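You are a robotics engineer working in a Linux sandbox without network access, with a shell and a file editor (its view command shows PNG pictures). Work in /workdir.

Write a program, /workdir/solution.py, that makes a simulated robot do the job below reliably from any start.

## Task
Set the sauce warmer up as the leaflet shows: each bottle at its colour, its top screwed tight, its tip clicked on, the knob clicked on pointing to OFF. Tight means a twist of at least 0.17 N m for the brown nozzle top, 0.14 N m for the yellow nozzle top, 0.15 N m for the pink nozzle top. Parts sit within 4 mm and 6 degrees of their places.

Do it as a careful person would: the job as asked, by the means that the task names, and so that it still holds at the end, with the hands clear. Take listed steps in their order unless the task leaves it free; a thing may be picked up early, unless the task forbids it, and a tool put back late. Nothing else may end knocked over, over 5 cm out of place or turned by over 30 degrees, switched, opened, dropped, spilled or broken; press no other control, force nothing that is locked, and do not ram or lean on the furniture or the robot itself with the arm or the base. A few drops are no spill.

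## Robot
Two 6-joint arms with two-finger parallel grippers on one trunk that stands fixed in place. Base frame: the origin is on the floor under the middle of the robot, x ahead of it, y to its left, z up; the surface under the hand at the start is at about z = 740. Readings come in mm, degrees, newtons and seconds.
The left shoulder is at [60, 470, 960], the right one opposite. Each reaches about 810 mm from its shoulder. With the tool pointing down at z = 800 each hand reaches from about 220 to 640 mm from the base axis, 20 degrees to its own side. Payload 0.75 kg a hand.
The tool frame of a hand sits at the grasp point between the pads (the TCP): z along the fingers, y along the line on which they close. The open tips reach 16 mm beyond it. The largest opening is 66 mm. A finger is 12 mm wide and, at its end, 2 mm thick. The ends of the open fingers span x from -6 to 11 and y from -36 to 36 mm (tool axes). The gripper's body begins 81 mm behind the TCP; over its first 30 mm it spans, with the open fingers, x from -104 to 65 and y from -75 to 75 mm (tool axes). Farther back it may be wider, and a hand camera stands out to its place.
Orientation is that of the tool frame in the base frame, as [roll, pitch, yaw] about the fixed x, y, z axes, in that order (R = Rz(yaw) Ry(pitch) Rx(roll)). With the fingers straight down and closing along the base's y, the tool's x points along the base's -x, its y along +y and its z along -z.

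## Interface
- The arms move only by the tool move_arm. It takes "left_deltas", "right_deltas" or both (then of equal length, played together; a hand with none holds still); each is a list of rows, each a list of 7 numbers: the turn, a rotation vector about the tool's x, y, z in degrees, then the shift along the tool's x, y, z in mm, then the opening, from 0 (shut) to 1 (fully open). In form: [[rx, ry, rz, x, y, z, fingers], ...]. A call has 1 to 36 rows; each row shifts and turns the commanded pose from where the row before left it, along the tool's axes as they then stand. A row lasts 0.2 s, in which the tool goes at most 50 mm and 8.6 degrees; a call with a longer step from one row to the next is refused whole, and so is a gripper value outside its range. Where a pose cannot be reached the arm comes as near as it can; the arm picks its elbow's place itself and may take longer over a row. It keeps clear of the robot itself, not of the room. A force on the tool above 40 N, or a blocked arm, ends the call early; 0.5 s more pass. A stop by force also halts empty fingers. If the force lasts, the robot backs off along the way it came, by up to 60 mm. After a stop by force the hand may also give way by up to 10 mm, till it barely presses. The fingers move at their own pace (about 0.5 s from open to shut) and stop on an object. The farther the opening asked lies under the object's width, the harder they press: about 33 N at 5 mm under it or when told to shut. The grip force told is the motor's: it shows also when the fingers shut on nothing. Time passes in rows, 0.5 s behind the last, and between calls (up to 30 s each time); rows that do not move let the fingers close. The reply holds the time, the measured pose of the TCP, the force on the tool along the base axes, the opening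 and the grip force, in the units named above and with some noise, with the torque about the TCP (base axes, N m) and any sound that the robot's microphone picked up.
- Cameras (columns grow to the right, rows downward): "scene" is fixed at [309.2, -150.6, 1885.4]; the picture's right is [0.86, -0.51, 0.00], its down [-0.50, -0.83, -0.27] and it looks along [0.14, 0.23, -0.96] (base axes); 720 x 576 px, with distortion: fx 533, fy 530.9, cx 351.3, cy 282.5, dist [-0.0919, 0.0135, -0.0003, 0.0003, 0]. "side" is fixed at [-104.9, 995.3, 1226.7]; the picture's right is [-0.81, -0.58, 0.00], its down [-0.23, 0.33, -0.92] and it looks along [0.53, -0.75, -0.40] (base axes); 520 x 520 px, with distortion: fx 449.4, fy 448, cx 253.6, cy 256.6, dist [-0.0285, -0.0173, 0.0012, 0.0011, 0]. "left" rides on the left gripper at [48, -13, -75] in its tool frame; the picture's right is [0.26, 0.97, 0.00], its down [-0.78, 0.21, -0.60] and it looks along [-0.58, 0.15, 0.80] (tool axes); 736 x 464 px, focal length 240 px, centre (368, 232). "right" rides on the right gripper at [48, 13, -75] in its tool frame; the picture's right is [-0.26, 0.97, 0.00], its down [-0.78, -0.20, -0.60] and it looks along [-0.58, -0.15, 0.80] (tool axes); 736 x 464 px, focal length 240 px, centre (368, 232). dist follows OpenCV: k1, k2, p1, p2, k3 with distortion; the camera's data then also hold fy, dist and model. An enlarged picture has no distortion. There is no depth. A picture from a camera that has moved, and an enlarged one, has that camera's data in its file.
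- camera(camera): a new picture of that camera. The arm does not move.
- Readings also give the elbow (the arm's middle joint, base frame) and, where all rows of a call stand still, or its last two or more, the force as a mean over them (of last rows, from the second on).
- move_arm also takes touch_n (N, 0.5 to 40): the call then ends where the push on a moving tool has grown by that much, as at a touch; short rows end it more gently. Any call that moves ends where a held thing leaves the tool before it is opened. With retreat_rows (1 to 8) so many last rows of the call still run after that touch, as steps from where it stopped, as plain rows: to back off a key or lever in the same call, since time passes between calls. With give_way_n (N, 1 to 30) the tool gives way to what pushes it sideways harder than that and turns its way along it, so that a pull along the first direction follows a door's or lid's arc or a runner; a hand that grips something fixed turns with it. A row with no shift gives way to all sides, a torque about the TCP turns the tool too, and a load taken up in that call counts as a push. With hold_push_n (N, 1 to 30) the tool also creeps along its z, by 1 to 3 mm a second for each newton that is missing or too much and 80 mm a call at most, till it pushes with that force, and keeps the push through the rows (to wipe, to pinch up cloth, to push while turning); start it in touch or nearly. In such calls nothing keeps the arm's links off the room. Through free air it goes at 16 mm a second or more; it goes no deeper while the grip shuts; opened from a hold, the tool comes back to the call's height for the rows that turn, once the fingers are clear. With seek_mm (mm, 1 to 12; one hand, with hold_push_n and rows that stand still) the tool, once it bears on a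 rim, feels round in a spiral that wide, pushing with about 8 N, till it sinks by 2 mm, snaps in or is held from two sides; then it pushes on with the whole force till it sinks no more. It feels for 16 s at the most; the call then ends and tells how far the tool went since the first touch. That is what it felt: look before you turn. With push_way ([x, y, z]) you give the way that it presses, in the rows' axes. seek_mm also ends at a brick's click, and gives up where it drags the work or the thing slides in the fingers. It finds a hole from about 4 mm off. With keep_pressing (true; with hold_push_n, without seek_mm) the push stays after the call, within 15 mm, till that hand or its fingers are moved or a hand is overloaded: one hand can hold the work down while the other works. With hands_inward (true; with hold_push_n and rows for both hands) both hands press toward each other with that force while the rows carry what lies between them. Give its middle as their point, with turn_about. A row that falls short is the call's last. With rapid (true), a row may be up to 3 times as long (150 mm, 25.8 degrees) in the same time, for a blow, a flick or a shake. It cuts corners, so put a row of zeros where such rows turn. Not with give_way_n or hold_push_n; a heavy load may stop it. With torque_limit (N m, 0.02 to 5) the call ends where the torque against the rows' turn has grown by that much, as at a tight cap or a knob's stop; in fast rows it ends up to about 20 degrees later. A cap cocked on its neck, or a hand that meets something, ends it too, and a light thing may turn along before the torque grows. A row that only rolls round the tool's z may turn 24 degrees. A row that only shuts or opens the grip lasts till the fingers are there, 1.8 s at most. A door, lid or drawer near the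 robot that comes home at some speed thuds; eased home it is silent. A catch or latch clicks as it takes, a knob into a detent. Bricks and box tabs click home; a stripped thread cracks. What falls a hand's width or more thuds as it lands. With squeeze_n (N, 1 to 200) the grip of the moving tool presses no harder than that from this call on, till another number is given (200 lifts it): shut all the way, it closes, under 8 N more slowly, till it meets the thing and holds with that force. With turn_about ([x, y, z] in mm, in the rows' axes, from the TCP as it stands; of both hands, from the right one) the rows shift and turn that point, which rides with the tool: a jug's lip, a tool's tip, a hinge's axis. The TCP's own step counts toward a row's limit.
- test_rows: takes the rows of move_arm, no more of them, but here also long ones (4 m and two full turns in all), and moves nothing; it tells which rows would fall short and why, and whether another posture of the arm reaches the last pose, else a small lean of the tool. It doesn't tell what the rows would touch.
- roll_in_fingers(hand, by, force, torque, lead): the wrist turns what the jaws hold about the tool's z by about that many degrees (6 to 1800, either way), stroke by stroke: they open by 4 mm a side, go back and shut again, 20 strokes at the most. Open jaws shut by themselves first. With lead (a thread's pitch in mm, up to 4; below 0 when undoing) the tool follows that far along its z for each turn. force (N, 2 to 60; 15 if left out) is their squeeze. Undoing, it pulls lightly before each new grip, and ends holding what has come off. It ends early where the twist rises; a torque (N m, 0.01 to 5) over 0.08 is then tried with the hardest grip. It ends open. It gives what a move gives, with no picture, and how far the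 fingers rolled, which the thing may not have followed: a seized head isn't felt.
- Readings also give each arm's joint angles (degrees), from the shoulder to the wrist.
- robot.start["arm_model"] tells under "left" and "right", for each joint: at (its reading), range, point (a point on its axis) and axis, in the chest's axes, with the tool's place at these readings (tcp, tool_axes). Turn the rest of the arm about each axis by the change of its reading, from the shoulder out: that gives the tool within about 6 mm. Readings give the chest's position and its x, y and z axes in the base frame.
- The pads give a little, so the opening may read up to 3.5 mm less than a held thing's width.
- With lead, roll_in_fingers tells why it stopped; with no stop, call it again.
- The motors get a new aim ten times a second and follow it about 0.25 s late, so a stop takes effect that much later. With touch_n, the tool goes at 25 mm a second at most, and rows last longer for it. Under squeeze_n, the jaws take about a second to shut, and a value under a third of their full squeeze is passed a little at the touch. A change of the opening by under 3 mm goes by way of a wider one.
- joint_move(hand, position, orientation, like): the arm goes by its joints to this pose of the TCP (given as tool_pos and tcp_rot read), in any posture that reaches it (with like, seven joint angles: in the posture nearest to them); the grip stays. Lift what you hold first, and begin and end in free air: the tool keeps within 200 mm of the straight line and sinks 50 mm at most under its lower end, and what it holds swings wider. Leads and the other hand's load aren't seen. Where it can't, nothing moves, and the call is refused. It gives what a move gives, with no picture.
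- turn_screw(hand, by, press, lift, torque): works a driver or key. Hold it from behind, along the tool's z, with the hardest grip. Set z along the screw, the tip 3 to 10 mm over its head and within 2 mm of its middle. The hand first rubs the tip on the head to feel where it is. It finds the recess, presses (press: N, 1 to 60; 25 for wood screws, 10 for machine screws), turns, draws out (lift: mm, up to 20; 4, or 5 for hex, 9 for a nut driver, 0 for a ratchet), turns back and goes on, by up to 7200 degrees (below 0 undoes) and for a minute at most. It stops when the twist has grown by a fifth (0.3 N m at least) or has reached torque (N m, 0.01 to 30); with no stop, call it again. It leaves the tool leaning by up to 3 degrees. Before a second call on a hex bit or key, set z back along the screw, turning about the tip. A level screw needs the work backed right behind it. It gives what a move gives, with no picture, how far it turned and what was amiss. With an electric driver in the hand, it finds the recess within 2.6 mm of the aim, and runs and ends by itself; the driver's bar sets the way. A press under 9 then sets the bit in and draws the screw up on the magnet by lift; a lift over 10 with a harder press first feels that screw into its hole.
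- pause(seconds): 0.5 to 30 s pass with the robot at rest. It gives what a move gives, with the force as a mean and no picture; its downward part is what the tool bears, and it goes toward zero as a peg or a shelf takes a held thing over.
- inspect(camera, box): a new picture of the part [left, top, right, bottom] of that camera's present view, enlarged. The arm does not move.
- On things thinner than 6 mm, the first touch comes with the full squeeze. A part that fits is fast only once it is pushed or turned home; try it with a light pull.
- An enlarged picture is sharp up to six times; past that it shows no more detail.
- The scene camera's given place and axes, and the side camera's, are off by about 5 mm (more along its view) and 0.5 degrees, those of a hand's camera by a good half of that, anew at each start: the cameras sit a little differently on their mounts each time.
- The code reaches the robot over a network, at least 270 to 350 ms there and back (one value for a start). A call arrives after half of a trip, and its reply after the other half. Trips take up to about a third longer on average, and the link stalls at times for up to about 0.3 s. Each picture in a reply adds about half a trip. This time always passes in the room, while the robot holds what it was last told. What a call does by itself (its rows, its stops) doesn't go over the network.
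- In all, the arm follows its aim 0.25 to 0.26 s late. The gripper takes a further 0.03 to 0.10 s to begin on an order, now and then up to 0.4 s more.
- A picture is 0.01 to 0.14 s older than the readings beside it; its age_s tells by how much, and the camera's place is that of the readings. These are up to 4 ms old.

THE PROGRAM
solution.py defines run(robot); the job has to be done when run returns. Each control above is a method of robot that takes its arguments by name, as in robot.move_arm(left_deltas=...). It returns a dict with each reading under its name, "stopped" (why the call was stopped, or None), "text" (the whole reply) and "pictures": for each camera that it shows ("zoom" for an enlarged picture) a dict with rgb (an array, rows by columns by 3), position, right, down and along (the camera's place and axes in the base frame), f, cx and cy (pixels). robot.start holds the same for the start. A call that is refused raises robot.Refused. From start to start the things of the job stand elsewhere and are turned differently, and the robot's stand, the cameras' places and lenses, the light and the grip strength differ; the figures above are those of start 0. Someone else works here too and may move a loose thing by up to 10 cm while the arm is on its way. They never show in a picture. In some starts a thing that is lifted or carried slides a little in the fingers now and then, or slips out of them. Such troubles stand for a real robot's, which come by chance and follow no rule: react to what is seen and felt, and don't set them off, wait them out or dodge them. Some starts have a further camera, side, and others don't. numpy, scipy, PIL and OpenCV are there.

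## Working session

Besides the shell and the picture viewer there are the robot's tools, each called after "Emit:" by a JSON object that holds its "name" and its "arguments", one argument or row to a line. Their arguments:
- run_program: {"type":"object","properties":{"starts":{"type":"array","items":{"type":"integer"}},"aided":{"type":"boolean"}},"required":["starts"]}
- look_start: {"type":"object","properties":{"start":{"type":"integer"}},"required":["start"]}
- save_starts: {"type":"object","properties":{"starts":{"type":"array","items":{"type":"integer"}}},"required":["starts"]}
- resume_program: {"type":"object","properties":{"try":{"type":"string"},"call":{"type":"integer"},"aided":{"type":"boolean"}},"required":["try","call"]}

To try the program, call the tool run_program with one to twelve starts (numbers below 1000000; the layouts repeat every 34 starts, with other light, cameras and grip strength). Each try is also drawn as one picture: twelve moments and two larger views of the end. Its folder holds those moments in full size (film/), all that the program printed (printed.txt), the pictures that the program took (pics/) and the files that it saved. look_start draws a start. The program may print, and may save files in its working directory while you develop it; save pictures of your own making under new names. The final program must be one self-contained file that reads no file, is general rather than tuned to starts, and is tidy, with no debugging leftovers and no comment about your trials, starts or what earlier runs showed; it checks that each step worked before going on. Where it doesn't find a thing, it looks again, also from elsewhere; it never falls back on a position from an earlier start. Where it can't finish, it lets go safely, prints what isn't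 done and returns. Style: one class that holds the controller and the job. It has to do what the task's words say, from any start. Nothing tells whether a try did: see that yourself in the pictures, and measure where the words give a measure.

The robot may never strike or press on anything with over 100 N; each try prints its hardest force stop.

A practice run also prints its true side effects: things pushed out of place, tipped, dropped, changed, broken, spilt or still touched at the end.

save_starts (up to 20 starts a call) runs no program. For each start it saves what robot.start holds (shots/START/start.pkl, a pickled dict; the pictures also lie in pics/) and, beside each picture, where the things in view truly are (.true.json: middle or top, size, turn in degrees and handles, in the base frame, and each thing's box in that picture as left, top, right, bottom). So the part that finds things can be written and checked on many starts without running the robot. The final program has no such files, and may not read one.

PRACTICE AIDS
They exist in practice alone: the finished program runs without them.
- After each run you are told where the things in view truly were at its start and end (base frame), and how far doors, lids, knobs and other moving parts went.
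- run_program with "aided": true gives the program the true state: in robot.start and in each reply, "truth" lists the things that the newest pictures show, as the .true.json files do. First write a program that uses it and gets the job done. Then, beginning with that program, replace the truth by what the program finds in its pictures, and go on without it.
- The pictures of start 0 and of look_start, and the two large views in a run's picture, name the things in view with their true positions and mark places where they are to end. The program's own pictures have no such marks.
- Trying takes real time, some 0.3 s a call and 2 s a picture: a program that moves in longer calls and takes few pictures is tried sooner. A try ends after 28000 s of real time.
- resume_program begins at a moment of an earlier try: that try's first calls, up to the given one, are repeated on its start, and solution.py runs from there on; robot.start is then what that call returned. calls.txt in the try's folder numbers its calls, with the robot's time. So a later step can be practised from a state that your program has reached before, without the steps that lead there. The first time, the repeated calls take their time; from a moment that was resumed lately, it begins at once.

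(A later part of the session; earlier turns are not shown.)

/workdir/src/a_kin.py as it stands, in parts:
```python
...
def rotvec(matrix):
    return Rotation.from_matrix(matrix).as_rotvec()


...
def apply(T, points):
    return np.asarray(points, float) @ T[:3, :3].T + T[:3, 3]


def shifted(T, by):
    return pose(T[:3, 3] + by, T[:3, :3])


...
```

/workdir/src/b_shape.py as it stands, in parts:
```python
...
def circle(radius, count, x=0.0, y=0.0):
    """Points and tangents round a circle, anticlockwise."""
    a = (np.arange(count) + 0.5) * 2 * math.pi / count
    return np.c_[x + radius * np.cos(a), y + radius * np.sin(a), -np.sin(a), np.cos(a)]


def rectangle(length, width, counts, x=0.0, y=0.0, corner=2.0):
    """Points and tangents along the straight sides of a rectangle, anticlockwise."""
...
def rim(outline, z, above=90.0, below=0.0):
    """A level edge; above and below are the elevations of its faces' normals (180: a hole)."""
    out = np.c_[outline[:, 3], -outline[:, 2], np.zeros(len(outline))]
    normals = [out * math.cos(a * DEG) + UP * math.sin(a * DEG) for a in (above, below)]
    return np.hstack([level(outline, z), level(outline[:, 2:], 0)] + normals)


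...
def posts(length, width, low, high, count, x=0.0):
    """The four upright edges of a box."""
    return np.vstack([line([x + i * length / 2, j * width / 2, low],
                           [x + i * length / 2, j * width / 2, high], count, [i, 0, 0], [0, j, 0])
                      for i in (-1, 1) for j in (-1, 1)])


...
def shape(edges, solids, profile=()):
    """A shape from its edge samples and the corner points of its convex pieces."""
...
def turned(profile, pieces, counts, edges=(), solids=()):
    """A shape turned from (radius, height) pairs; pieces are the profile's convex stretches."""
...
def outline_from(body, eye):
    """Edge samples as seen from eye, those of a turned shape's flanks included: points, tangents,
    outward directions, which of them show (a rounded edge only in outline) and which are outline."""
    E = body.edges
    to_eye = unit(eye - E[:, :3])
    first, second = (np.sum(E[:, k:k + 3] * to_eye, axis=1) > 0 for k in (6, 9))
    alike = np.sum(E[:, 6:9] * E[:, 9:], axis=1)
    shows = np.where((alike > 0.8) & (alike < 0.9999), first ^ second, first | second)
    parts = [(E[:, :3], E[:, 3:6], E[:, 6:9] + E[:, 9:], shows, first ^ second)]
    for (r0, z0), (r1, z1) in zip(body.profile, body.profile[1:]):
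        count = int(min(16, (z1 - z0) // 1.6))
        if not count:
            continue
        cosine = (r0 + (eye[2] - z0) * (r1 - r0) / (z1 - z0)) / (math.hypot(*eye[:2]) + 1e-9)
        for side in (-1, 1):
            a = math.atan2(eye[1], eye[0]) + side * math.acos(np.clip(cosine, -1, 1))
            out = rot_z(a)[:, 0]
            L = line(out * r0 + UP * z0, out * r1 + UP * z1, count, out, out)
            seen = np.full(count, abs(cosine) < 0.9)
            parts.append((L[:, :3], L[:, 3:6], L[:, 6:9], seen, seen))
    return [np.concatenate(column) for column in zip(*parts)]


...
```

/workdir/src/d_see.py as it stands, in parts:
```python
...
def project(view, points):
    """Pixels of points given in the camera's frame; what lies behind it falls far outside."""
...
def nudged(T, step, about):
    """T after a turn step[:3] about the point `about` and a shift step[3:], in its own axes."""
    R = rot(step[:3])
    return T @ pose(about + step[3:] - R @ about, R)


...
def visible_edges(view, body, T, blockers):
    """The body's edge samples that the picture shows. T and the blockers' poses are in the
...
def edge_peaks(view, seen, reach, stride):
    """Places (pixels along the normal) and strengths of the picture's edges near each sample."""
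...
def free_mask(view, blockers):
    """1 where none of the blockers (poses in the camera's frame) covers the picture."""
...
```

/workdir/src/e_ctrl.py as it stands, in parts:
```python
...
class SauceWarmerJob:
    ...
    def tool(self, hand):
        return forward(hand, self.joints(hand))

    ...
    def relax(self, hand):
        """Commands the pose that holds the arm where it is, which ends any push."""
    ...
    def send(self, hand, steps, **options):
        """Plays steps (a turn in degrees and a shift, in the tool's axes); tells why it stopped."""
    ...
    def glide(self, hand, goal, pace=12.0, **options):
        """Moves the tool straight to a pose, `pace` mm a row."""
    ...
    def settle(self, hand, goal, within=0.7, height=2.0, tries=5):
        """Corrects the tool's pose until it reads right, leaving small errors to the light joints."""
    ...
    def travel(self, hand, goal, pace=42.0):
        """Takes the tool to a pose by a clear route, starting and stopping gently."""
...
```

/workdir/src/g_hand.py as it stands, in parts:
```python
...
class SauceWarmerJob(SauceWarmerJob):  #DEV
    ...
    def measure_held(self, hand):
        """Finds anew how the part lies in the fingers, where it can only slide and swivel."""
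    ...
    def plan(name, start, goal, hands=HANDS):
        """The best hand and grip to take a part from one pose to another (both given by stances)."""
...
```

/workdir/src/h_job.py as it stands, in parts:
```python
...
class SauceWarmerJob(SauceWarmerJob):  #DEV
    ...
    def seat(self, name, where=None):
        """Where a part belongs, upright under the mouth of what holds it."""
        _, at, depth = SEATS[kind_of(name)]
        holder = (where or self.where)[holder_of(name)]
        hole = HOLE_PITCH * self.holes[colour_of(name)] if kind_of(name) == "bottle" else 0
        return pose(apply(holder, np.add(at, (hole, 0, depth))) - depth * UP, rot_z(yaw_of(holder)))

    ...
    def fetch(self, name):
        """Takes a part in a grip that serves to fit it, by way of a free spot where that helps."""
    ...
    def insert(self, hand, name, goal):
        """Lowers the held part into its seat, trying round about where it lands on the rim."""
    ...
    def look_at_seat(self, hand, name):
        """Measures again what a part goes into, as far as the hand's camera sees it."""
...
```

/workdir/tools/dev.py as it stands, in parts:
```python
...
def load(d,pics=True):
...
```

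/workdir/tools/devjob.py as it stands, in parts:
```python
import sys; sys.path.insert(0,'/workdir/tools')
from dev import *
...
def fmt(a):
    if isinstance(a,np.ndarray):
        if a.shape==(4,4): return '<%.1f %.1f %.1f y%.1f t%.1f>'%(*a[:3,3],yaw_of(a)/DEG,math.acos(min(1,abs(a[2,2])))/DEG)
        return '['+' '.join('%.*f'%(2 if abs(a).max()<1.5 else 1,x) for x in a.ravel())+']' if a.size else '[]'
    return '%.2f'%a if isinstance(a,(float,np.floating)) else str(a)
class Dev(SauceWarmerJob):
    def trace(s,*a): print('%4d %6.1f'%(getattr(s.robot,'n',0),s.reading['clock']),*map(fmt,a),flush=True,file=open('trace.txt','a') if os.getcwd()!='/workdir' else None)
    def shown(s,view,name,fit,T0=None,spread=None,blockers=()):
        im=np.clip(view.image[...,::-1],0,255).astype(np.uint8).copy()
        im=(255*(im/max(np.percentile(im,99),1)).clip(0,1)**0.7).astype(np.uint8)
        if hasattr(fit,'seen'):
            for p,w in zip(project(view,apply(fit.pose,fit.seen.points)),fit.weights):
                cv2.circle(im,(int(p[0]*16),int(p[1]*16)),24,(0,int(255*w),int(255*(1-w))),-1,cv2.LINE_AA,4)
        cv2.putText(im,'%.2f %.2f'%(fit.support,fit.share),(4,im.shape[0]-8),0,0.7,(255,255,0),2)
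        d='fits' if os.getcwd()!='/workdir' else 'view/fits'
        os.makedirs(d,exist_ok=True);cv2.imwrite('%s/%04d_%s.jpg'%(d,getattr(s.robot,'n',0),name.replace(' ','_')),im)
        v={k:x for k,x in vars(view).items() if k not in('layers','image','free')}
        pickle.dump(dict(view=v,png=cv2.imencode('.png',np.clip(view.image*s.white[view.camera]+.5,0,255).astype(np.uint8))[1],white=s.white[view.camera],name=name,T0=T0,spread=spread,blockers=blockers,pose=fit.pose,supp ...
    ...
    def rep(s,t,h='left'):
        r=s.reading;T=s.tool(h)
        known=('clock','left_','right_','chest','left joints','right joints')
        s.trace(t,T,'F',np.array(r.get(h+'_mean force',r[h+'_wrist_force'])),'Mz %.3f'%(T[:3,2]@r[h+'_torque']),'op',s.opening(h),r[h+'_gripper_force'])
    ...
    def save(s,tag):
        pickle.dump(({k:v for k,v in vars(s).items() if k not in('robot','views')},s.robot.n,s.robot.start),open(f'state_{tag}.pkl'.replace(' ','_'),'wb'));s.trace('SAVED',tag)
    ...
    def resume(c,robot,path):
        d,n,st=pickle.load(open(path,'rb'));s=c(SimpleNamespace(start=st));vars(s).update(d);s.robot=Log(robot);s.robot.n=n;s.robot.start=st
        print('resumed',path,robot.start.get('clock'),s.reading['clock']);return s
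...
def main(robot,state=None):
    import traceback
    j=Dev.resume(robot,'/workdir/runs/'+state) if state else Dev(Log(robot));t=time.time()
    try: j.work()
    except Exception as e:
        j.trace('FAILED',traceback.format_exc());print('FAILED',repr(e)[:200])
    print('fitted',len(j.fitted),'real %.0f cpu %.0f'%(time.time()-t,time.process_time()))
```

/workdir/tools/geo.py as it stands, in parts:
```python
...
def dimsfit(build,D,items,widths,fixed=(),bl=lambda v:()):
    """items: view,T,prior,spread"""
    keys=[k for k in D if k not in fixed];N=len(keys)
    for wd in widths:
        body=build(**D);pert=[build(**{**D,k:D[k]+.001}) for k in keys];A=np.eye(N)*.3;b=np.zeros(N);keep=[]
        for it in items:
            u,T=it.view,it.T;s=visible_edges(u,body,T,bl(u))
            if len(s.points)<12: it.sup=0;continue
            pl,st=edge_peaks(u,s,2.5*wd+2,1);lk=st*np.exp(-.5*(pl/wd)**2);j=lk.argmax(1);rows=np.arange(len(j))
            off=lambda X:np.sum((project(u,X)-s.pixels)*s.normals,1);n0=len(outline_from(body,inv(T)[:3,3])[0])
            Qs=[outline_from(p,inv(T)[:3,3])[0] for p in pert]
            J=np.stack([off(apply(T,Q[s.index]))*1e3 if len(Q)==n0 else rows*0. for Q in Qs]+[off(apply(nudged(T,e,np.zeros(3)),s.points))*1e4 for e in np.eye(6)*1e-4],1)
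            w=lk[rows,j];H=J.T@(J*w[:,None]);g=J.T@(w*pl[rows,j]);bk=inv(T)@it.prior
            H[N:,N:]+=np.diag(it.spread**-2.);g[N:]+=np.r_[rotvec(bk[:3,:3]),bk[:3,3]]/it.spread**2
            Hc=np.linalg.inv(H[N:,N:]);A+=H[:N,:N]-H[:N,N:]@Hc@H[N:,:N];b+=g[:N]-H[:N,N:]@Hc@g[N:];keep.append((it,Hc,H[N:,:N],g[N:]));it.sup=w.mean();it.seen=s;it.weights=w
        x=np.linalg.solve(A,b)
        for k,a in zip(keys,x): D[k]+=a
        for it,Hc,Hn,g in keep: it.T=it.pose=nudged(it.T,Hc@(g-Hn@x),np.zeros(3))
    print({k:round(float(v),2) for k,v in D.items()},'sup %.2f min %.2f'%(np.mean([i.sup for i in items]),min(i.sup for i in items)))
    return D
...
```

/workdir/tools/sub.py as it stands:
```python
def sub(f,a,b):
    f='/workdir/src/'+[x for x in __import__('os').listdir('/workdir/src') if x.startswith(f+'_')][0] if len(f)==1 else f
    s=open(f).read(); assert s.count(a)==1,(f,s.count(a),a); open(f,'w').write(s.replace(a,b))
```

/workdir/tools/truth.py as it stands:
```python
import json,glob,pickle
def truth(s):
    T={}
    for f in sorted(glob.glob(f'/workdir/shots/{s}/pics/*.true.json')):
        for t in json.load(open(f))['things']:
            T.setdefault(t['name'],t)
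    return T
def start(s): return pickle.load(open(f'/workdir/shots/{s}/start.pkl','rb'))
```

View /workdir/view/m.png

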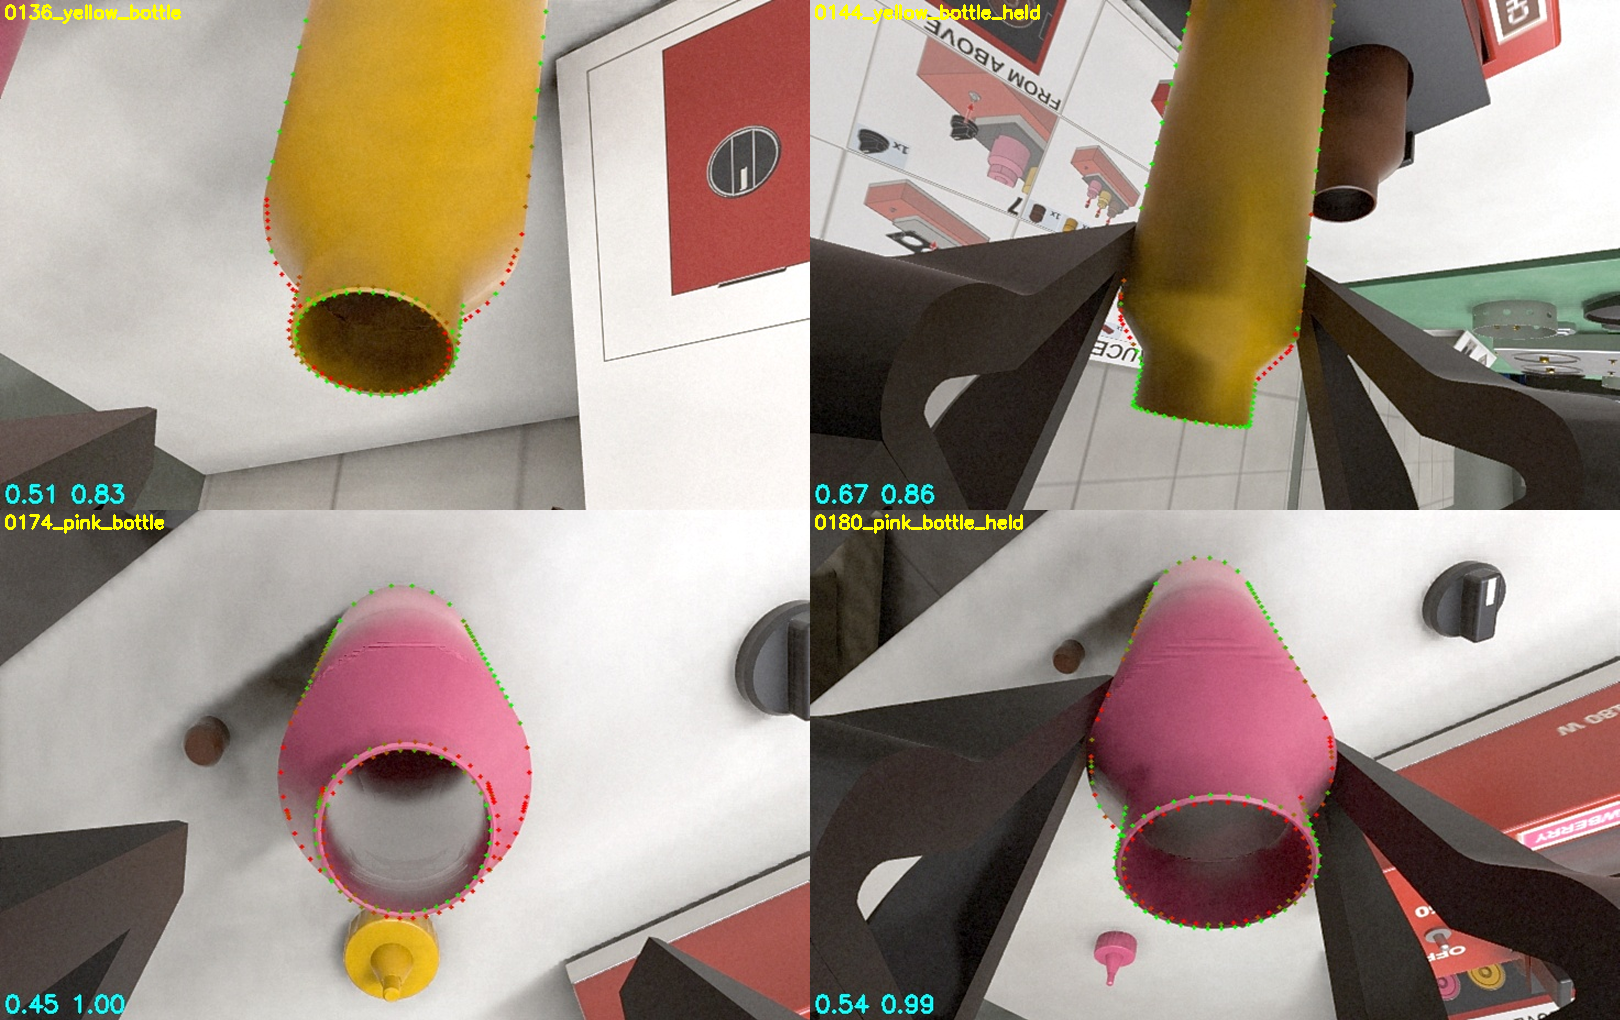

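```bash
cd /workdir && cat > tools/refine.py <<'E'
import sys; sys.path.insert(0,'/workdir/tools')
from devjob import *
import inspect
def items(*pats):
    out=[]
    for p in pats:
        for f in sorted(glob.glob('/workdir/runs/'+p+'.pkl')):
            d=pickle.load(open(f,'rb'));v=SimpleNamespace(**d['view'],layers={});v.image=cv2.imdecode(d['png'],1).astype(np.float32)/np.float32(d['white'])
            v.free=free_mask(v,d['blockers'][:1]);v.bl=d['blockers']
            out.append(SimpleNamespace(view=v,T=d['pose'],prior=d['T0'],L=d['spread'],spread=np.r_[.02,.02,.02,3,3,1.5],file=f,name=d['name'].replace(' held',''),support=d['support'],eye=d['eye']))
    return out
def defaults(f): return {k:float(p.default) for k,p in inspect.signature(f).parameters.items()}
def dimsfit(build,D,items,widths,fixed=()):
    keys=[k for k in D if k not in fixed];N=len(keys)
    for wd in widths:
        body=build(**D);pert=[build(**{**D,k:D[k]+.001}) for k in keys];A=np.eye(N)*.3;b=np.zeros(N);keep=[]
        for it in items:
            u,T=it.view,it.T;s=visible_edges(u,body,T,u.bl)
            if len(s.points)<12: it.sup=0;continue
            pl,st=edge_peaks(u,s,2.5*wd+2,1);lk=st*np.exp(-.5*(pl/wd)**2);j=lk.argmax(1);rows=np.arange(len(j))
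            off=lambda X:np.sum((project(u,X)-s.pixels)*s.normals,1);n0=len(outline_from(body,inv(T)[:3,3])[0])
            Qs=[outline_from(p,inv(T)[:3,3])[0] for p in pert]
            J=np.stack([off(apply(T,Q[s.index]))*1e3 if len(Q)==n0 else rows*0. for Q in Qs]+[off(apply(nudged(T,e,np.zeros(3)),s.points))*1e4 for e in np.eye(6)*1e-4],1)
            w=lk[rows,j]*s.lengths;H=J.T@(J*w[:,None]);g=J.T@(w*pl[rows,j]);bk=inv(T)@it.prior
            H[N:,N:]+=np.diag(it.spread**-2.);g[N:]+=np.r_[rotvec(bk[:3,:3]),bk[:3,3]]/it.spread**2
            Hc=np.linalg.inv(H[N:,N:]);A+=H[:N,:N]-H[:N,N:]@Hc@H[N:,:N];b+=g[:N]-H[:N,N:]@Hc@g[N:];keep.append((it,Hc,H[N:,:N],g[N:]));it.sup=w.sum()/s.lengths.sum();it.seen=s;it.weights=w/s.lengths
        x=np.linalg.solve(A,b)
        for k,a in zip(keys,x): D[k]+=a
        for it,Hc,Hn,g in keep: it.T=it.pose=nudged(it.T,Hc@(g-Hn@x),np.zeros(3))
    print({k:round(float(v),2) for k,v in D.items()},'sup %.2f min %.2f'%(np.mean([i.sup for i in items]),min(i.sup for i in items)))
    return D
def show(its,out='view/m.png',cols=3,sc=.75):
    ims=[]
    for it in its:
        im=np.clip(it.view.image[...,::-1],0,255).astype(np.uint8).copy();im=(255*(im/max(np.percentile(im,99),1)).clip(0,1)**0.7).astype(np.uint8)
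        for p,w in zip(project(it.view,apply(it.pose,it.seen.points)),it.weights): cv2.circle(im,(int(p[0]*16),int(p[1]*16)),24,(0,int(255*w),int(255*(1-w))),-1,cv2.LINE_AA,4)
        cv2.putText(im,it.file[14:-4].replace('/fits/',' ')+' %.2f'%it.sup,(4,im.shape[0]-8),0,0.7,(255,255,0),2)
        ims.append(cv2.resize(im,(int(736*sc),int(464*sc)),interpolation=cv2.INTER_AREA))
    ims+=[ims[0]*0]*(-len(ims)%cols);cv2.imwrite(out,np.vstack([np.hstack(ims[i:i+cols]) for i in range(0,len(ims),cols)]))
E
python3 - <<'E'
import sys; sys.path.insert(0,'/workdir/tools')
from refine import *
from truth import truth
for s in (0,21,5): print({t['name']:t['size'] for t in truth(s).values() if 'brown' in t['name'] or 'knob' in t['name']})
def bottle(r=26,z1=120,r2=23.8,z2=127,rn=16.2,z3=137,H=148.6,ri=15.1):
    return turned([(r,0),(r,z1),(r2,z2),(rn,z3),(rn,H)],[(0,3),(3,4)],[24,32,48,0,40],[rim(circle(ri,40),H,below=180)])
I=items('018*/fits/*bottle*')
D=dimsfit(bottle,defaults(bottle),I,[2.5,2,2,1.5,1.5,1.2,1,1,1,1],fixed=('H',))
for it in I: print(it.file[-22:-4],'%.2f %.2f'%(it.support,it.sup),fmt(apply(inv(it.prior)@it.T,[0,0,148.6])-[0,0,148.6]),end=' | ')
show([I[k] for k in (0,3,8,9,11,14,17,18,22)])
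E
```

```text
{'brown squeeze bottle': [52.0, 52.0, 149.0], 'brown nozzle top': [40.0, 40.0, 42.0], 'brown tip cap': [14.0, 14.0, 19.0], 'thermostat knob': [34.0, 34.0, 26.0]}
{'brown squeeze bottle': [52.0, 52.0, 149.0], 'brown nozzle top': [40.0, 40.0, 42.0], 'brown tip cap': [14.0, 14.0, 19.0], 'thermostat knob': [34.0, 34.0, 26.0]}
{'brown squeeze bottle': [52.0, 52.0, 149.0], 'brown nozzle top': [40.0, 40.0, 42.0], 'brown tip cap': [14.0, 14.0, 19.0], 'thermostat knob': [34.0, 34.0, 26.0]}
{'r': 26.13, 'z1': 119.91, 'r2': 26.2, 'z2': 123.24, 'rn': 16.06, 'z3': 134.33, 'H': 148.6, 'ri': 15.02} sup 0.79 min 0.58
/0098_brown_bottle 0.55 0.78 [-0.20 0.36 -0.20] | _brown_bottle_held 0.60 0.74 [0.26 0.24 -0.04] | _brown_bottle_held 0.57 0.77 [-0.27 -0.15 0.12] | /0114_brown_bottle 0.47 0.88 [0.50 0.44 1.14] | _brown_bottle_held 0.50 0.76 [-0.17 0.05 0.07] | _brown_bottle_held 0.47 0.76 [-0.16 0.11 0.12] | _brown_bottle_held 0.49 0.76 [0.14 -0.05 0.00] | /0134_brown_bottle 0.51 0.80 [0.6 1.6 -1.4] | 0136_yellow_bottle 0.51 0.81 [-0.20 0.32 0.20] | yellow_bottle_held 0.62 0.84 [0.15 -0.58 0.73] | yellow_bottle_held 0.67 0.84 [-0.09 0.13 -0.16] | yellow_bottle_held 0.61 0.83 [-0.56 0.39 0.14] | 0155_yellow_bottle 0.61 0.81 [1.5 1.6 -0.9] | s/0158_pink_bottle 0.52 0.83 [-0.15 0.57 -0.34] | 3_pink_bottle_held 0.56 0.78 [0.86 0.87 -0.56] | 5_pink_bottle_held 0.55 0.80 [0.48 0.21 -0.44] | s/0174_pink_bottle 0.45 0.82 [-0.40 -0.05 1.10] | 0_pink_bottle_held 0.54 0.79 [-0.30 0.76 0.09] | 3_pink_bottle_held 0.48 0.82 [-0.20 0.13 0.19] | 8_pink_bottle_held 0.52 0.80 [-0.18 0.05 0.12] | s/0195_pink_bottle 0.46 0.84 [0.2 1.9 -0.8] | /0224_brown_bottle 0.43 0.79 [1.4 0.1 -1.8] | /0084_brown_bottle 0.47 0.70 [-0.2 1.9 1.7] | _brown_bottle_held 0.53 0.67 [0.8 0.1 2.2] | _brown_bottle_held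 0.48 0.58 [1.12 0.71 -0.16] | /0103_brown_bottle 0.45 0.85 [-1.3 -2.6 1.0] | _brown_bottle_held 0.53 0.79 [0.68 -0.14 0.89] | _brown_bottle_held 0.49 0.80 [-0.19 0.17 0.18] | _brown_bottle_held 0.49 0.80 [0.19 -0.00 -0.08] | /0125_brown_bottle 0.50 0.82 [-0.0 1.8 -0.9] | 0127_yellow_bottle 0.53 0.84 [0.07 -0.53 0.30] | yellow_bottle_held 0.63 0.79 [0.50 -0.00 0.45] | yellow_bottle_held 0.68 0.82 [0.72 -0.27 -0.17] | yellow_bottle_held 0.69 0.80 [-0.21 0.09 0.05] | 0153_yellow_bottle 0.54 0.79 [-1.7 0.7 -0.8] | s/0156_pink_bottle 0.49 0.60 [0.4 1.8 2.4] | 3_pink_bottle_held 0.57 0.64 [0.7 -0.6 2.0] | 5_pink_bottle_held 0.63 0.64 [2.1 0.5 0.4] | s/0174_pink_bottle 0.43 0.83 [0.6 -2.2 1.0] | 9_pink_bottle_held 0.51 0.80 [0.38 -0.95 -0.06] | 2_pink_bottle_held 0.51 0.85 [-0.15 0.18 0.16] | 6_pink_bottle_held 0.49 0.82 [-0.07 -0.23 -0.10] | s/0193_pink_bottle 0.46 0.85 [0.42 0.08 -0.59] | /0202_brown_bottle 0.53 0.81 [0.5 0.6 -2.2] | 
```

View /workdir/view/m.png

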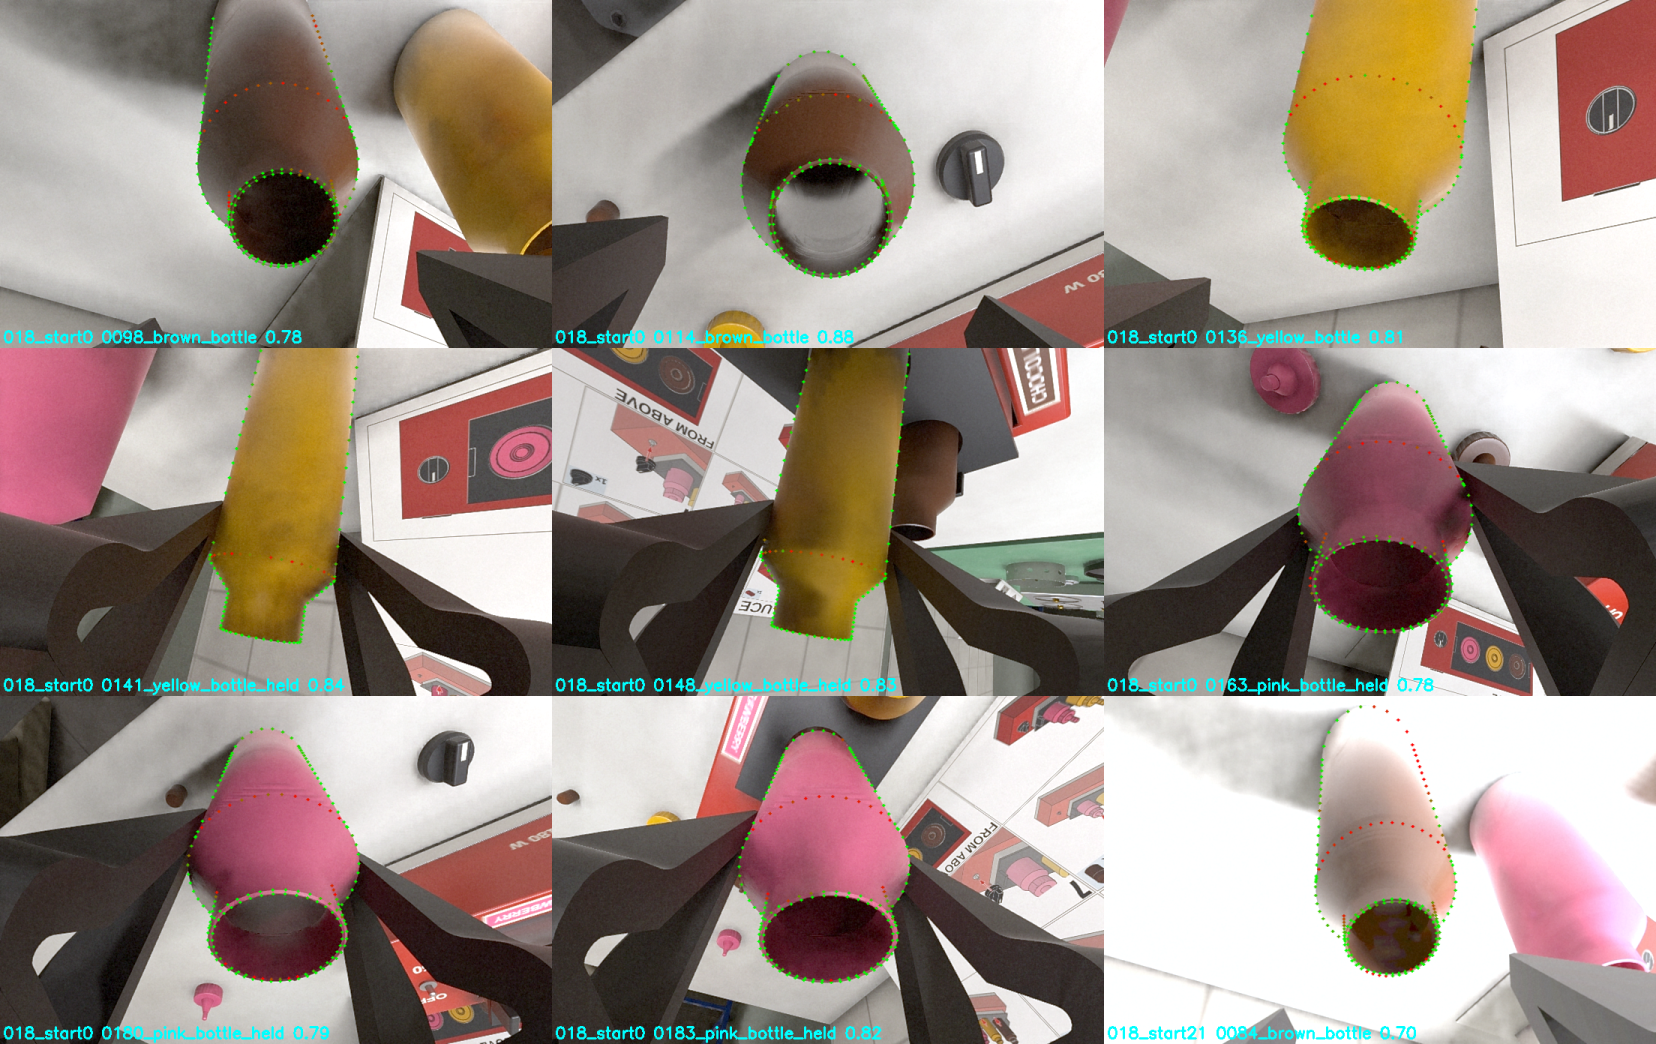

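```bash
cd /workdir && sed -i 's/(alike > 0.8)/(alike > 0.7)/' src/b_shape.py && python3 - <<'E'
import sys; sys.path.insert(0,'/workdir/tools')
from refine import *
def bottle(r=26,z1=123.2,rn=16,z3=134.3,H=148.6,ri=15,z0=0):
    return turned([(r,z0),(r,z1),(rn,z3),(rn,H)],[(0,2),(2,3)],[24,48,0,40],[rim(circle(ri,40),H,below=180)])
I=items('018*/fits/*bottle*')
D=dimsfit(bottle,defaults(bottle),I,[2.5,2,2,1.5,1.5,1.2,1,1,1,1],fixed=('H','r','rn','ri'))
for it in I:
    if 'held' not in it.file: print(it.file[-22:-4],'%.2f'%(it.sup),fmt(apply(it.eye@it.T,[0,0,148.6])),end=' | ')
print()
def top(r=19.9,r0=19.9,z1=16,rc=8.8,rc2=4.2,z2=32,rs=3.1,H=41.5): return turned([(r0,0),(r,z1),(rc,z1),(rc2,z2),(rs,z2),(rs,H)],[(0,1),(2,3),(4,5)],[32,48,16,0,0,12])
J=items('018*/fits/*top.*'[:-2],'018*/fits/02[0-3]*top_held')
D=dimsfit(top,defaults(top),J,[2,2,1.5,1.5,1.2,1,1,1,1])
def pan(L=222.8,W=92.8,H=83,bl=223.5,bw=93,il=220.4,iw=89.8):
    edges = [rim(rectangle(L, W, (30, 12), corner=10), H),rim(rectangle(bl, bw, (12, 5), corner=10), 0, above=0, below=-90),rim(rectangle(il, iw, (16, 6), corner=10), 1.2, above=180, below=90)]
    return shape(edges,SHAPES['pan'].solids)
K=items('018*/fits/*pan*','017*/fits/004*pan*')
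D=dimsfit(pan,defaults(pan),K,[2,1.5,1.2,1,1,1])
def plate(L=231.8,W=97.9,z=8.5,r=27.1,p=71,tx=113.3,tt=4.6,tw=31.4,th=32):
    edges = [rim(rectangle(L, W, (24, 10)), 12.2),rim(rectangle(L, W, (12, 6)), z, above=0, below=-90)]
    edges += [rim(circle(r, 24, k * p), 12.2, below=180) for k in (-1, 0, 1)]
    for x in (-tx, tx): edges += [rim(rectangle(tt, tw, (1, 6), x, corner=1), th), posts(tt, tw, 12, th, 3, x)]
    return shape(edges,SHAPES['plate'].solids)
P=items('018*/fits/*plate*')
D=dimsfit(plate,defaults(plate),P,[2,1.5,1.2,1,1,1])
show([J[0],J[2],J[5],K[4],K[9],K[0],P[0],P[3],P[6]])
E
```

```text
{'r': 26.0, 'z1': 123.62, 'rn': 16.0, 'z3': 134.33, 'H': 148.6, 'ri': 15.0, 'z0': 1.79} sup 0.86 min 0.65
/0098_brown_bottle 0.86 [605.7 -131.7 888.7] | /0114_brown_bottle 0.93 [276.1 81.6 890.1] | /0134_brown_bottle 0.88 [491.4 283.8 912.8] | 0136_yellow_bottle 0.91 [568.8 -42.4 889.0] | 0155_yellow_bottle 0.88 [490.0 210.8 912.6] | s/0158_pink_bottle 0.90 [497.5 -133.2 888.7] | s/0174_pink_bottle 0.88 [276.6 20.9 890.1] | s/0195_pink_bottle 0.89 [489.6 140.1 913.2] | /0224_brown_bottle 0.89 [491.1 283.0 913.0] | /0084_brown_bottle 0.79 [627.1 -205.3 890.7] | /0103_brown_bottle 0.91 [278.0 1.4 890.0] | /0125_brown_bottle 0.90 [506.8 327.2 913.2] | 0127_yellow_bottle 0.94 [526.3 -32.9 889.2] | 0153_yellow_bottle 0.88 [501.4 257.6 912.7] | s/0156_pink_bottle 0.69 [607.3 -113.8 891.3] | s/0174_pink_bottle 0.90 [278.3 2.7 890.0] | s/0193_pink_bottle 0.92 [497.4 185.6 913.2] | /0202_brown_bottle 0.93 [507.0 327.1 913.2] | 
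{'r': 20.0, 'r0': 19.86, 'z1': 16.0, 'rc': 8.93, 'rc2': 4.42, 'z2': 32.0, 'rs': 3.4, 'H': 42.04} sup 0.72 min 0.34
{'L': 221.3, 'W': 92.1, 'H': 83.74, 'bl': 223.5, 'bw': 93.0, 'il': 218.63, 'iw': 89.08} sup 0.76 min 0.64
{'L': 232.21, 'W': 98.07, 'z': 11.89, 'r': 27.17, 'p': 71.12, 'tx': 113.47, 'tt': 4.84, 'tw': 31.69, 'th': 31.69} sup 0.88 min 0.82
```

View /workdir/view/m.png

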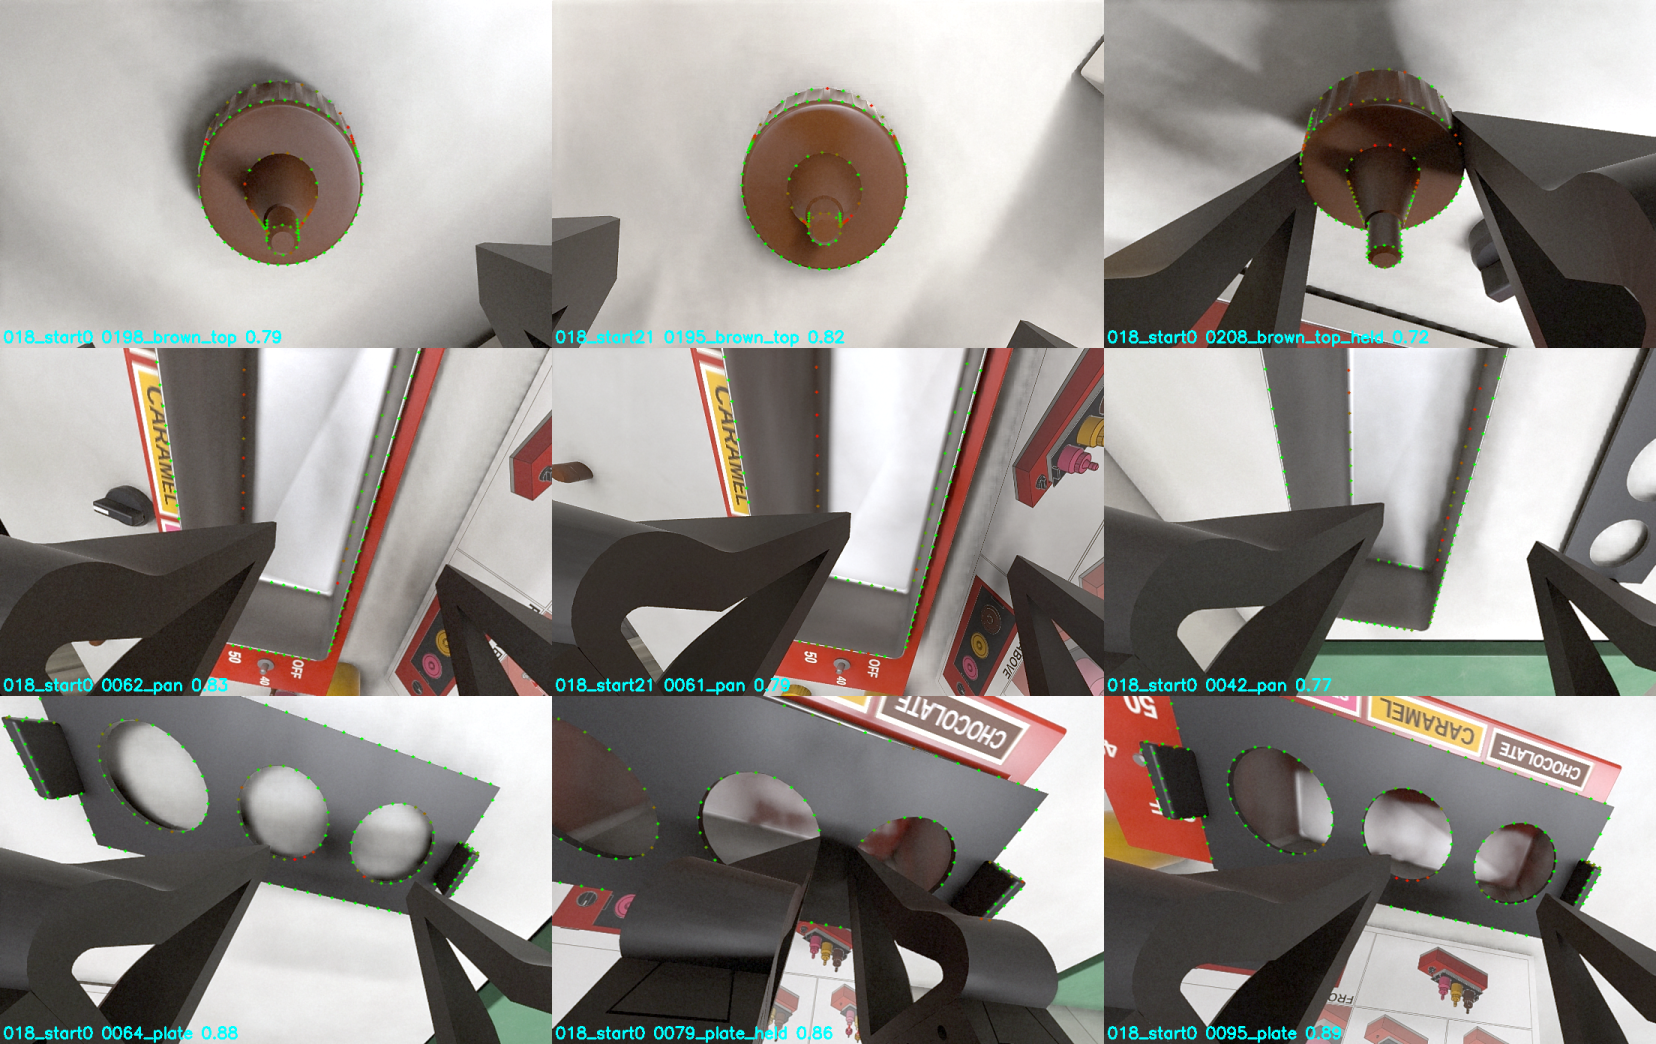

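```bash
cd /workdir && python3 - <<'E'
import sys; sys.path.insert(0,'/workdir/tools')
from sub import sub
sub('c','''    body = turned([(25.9, 0), (25.9, 120), (24.3, 127), (16.2, 137), (16.2, 148.6)],
                  [(0, 3), (3, 4)], [24, 32, 48, 0, 40], [rim(circle(14.8, 40), 148.6, below=180)])''','''    body = turned([(24.5, 0), (26, 1.8), (26, 123.6), (16, 134.3), (16, 148.6)],
                  [(0, 3), (3, 4)], [0, 24, 64, 0, 40], [rim(circle(15, 40), 148.6, below=180)])''')
sub('c','[(19.9, 0), (19.9, 16), (8.8, 16), (4.2, 32), (3.1, 32), (3.1, 41.5)]','[(19.9, 0), (20, 16), (8.9, 16), (4.4, 32), (3.4, 32), (3.4, 42)]')
sub('c','''    edges = [rim(rectangle(231.8, 97.9, (24, 10)), 12.2),
             rim(rectangle(231.8, 97.9, (12, 6)), 8.5, above=0, below=-90)]
''','''    edges = [rim(rectangle(232, 98, (24, 10)), 12.2)]
''')
sub('c','"bottle": ("plate", (0, 0, -70.5), 82.7)','"bottle": ("plate", (0, 0, -71), 83.2)')
sub('c','(0, 0, 32.3), 9.2)','(0, 0, 32.3), 9.7)')
E
cat > solution.py <<'E'
import sys; sys.path.insert(0,'/workdir/tools')
from devjob import *
def run(robot):
    j=Dev.resume(robot,'/workdir/runs/018_start0/state_pink_bottle.pkl')
    name='brown top';plan=j.fetch(name);hand=plan.hand;spin=inv(j.seat(name))@plan.goal
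    j.spin=spin;j.save('holding')
    for off in [(0,0),(2.5,0),(0,2.5),(-2.5,0),(0,-2.5),(1.2,1.2),(-1.2,-1.2)]:
        T=j.seat(name)@spin@inv(j.held[hand][1])
        j.travel(hand,shifted(T,60*UP),30)
        j.look_at_seat(hand,name);j.measure_held(hand)
        goal=j.seat(name)@spin;T=shifted(goal,[*off,0])@inv(j.held[hand][1])
        above=shifted(T,9*UP);j.glide(hand,above,5,learn=.5);j.settle(hand,above,.7,2)
        def st(t):
            p=j.tool(hand)@j.held[hand][1];j.rep(f'{t} {fmt((p-j.seat(name))[:3,3])}',hand)
        st(f'OFFSET {off} above');j.look_at_seat(hand,name);st('seen')
        j.send(hand,np.zeros((3,6)),hold_push_n=6,seek_mm=5)
        st('sought');j.relax(hand);j.look_at_seat(hand,name);j.measure_held(hand);st('relaxed')
        j.glide(hand,shifted(j.tool(hand),20*UP),4)
E
```

```text
(no output)
```

Emit:
{"name": "resume_program", "arguments": {
  "try": "018_start0",
  "call": 195
}}

```text
start 0: the program ran to its end; ended at 713 s after 113 calls; force stops 0; side effects: sw choc top is still touched; picture: runs/019_start0/film.png
truly, at the start (base frame, mm): warmer housing middle [480.0, 181.0, 788.0], turned -91.0 degrees; water pan middle [602.0, 556.0, 782.0], turned -104.0 degrees; bottle plate middle [396.0, 563.0, 757.0], turned -94.0 degrees; brown squeeze bottle middle [605.0, -130.0, 814.0], turned 21.0 degrees; yellow squeeze bottle middle [568.0, -42.0, 814.0], turned 8.0 degrees; pink squeeze bottle middle [497.0, -132.0, 814.0], turned -178.0 degrees; brown nozzle top middle [483.0, -60.0, 761.0], turned -94.0 degrees; brown tip cap middle [259.0, -49.0, 749.0], turned 19.0 degrees; yellow nozzle top middle [367.0, -36.0, 761.0], turned 70.0 degrees; yellow tip cap middle [407.0, -311.0, 749.0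], turned -104.0 degrees; pink nozzle top middle [505.0, -207.0, 761.0], turned -98.0 degrees; pink tip cap middle [347.0, 275.0, 749.0], turned 74.0 degrees; thermostat knob middle [337.0, 138.0, 753.0], turned 79.0 degrees; leaflet middle [721.0, 179.0, 873.0], turned -90.0 degrees
truly, at the end (base frame, mm): warmer housing middle [481.0, 181.0, 788.0], turned -91.0 degrees; water pan middle [487.0, 214.0, 802.0], turned 89.0 degrees; bottle plate middle [488.0, 215.0, 851.0], turned -91.0 degrees; brown squeeze bottle middle [490.0, 287.0, 858.0], turned 38.0 degrees; yellow squeeze bottle middle [487.0, 214.0, 838.0], turned 83.0 degrees; pink squeeze bottle middle [486.0, 143.0, 838.0], turned 168.0 degrees; brown nozzle top middle [494.0, 284.0, 946.0], turned -94.0 degrees; brown tip cap middle [259.0, -49.0, 749.0], turned 19.0 degrees; yellow nozzle top middle [367.0, -36.0, 761.0], turned 70.0 degrees; yellow tip cap middle [407.0, -311.0, 749.0], turned -104.0 degrees; pink nozzle top middle [505.0, -207.0, 761.0], turned -98.0 degrees; pink tip cap middle [347.0, 275.0, 749.0], turned 74.0 degrees; thermostat knob middle [337.0, 138.0, 753.0], turned 79.0 degrees; leaflet middle [721.0, 179.0, 873.0], turned -90.0 degrees
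resumed /workdir/runs/018_start0/state_pink_bottle.pkl 422.8 422.4
```

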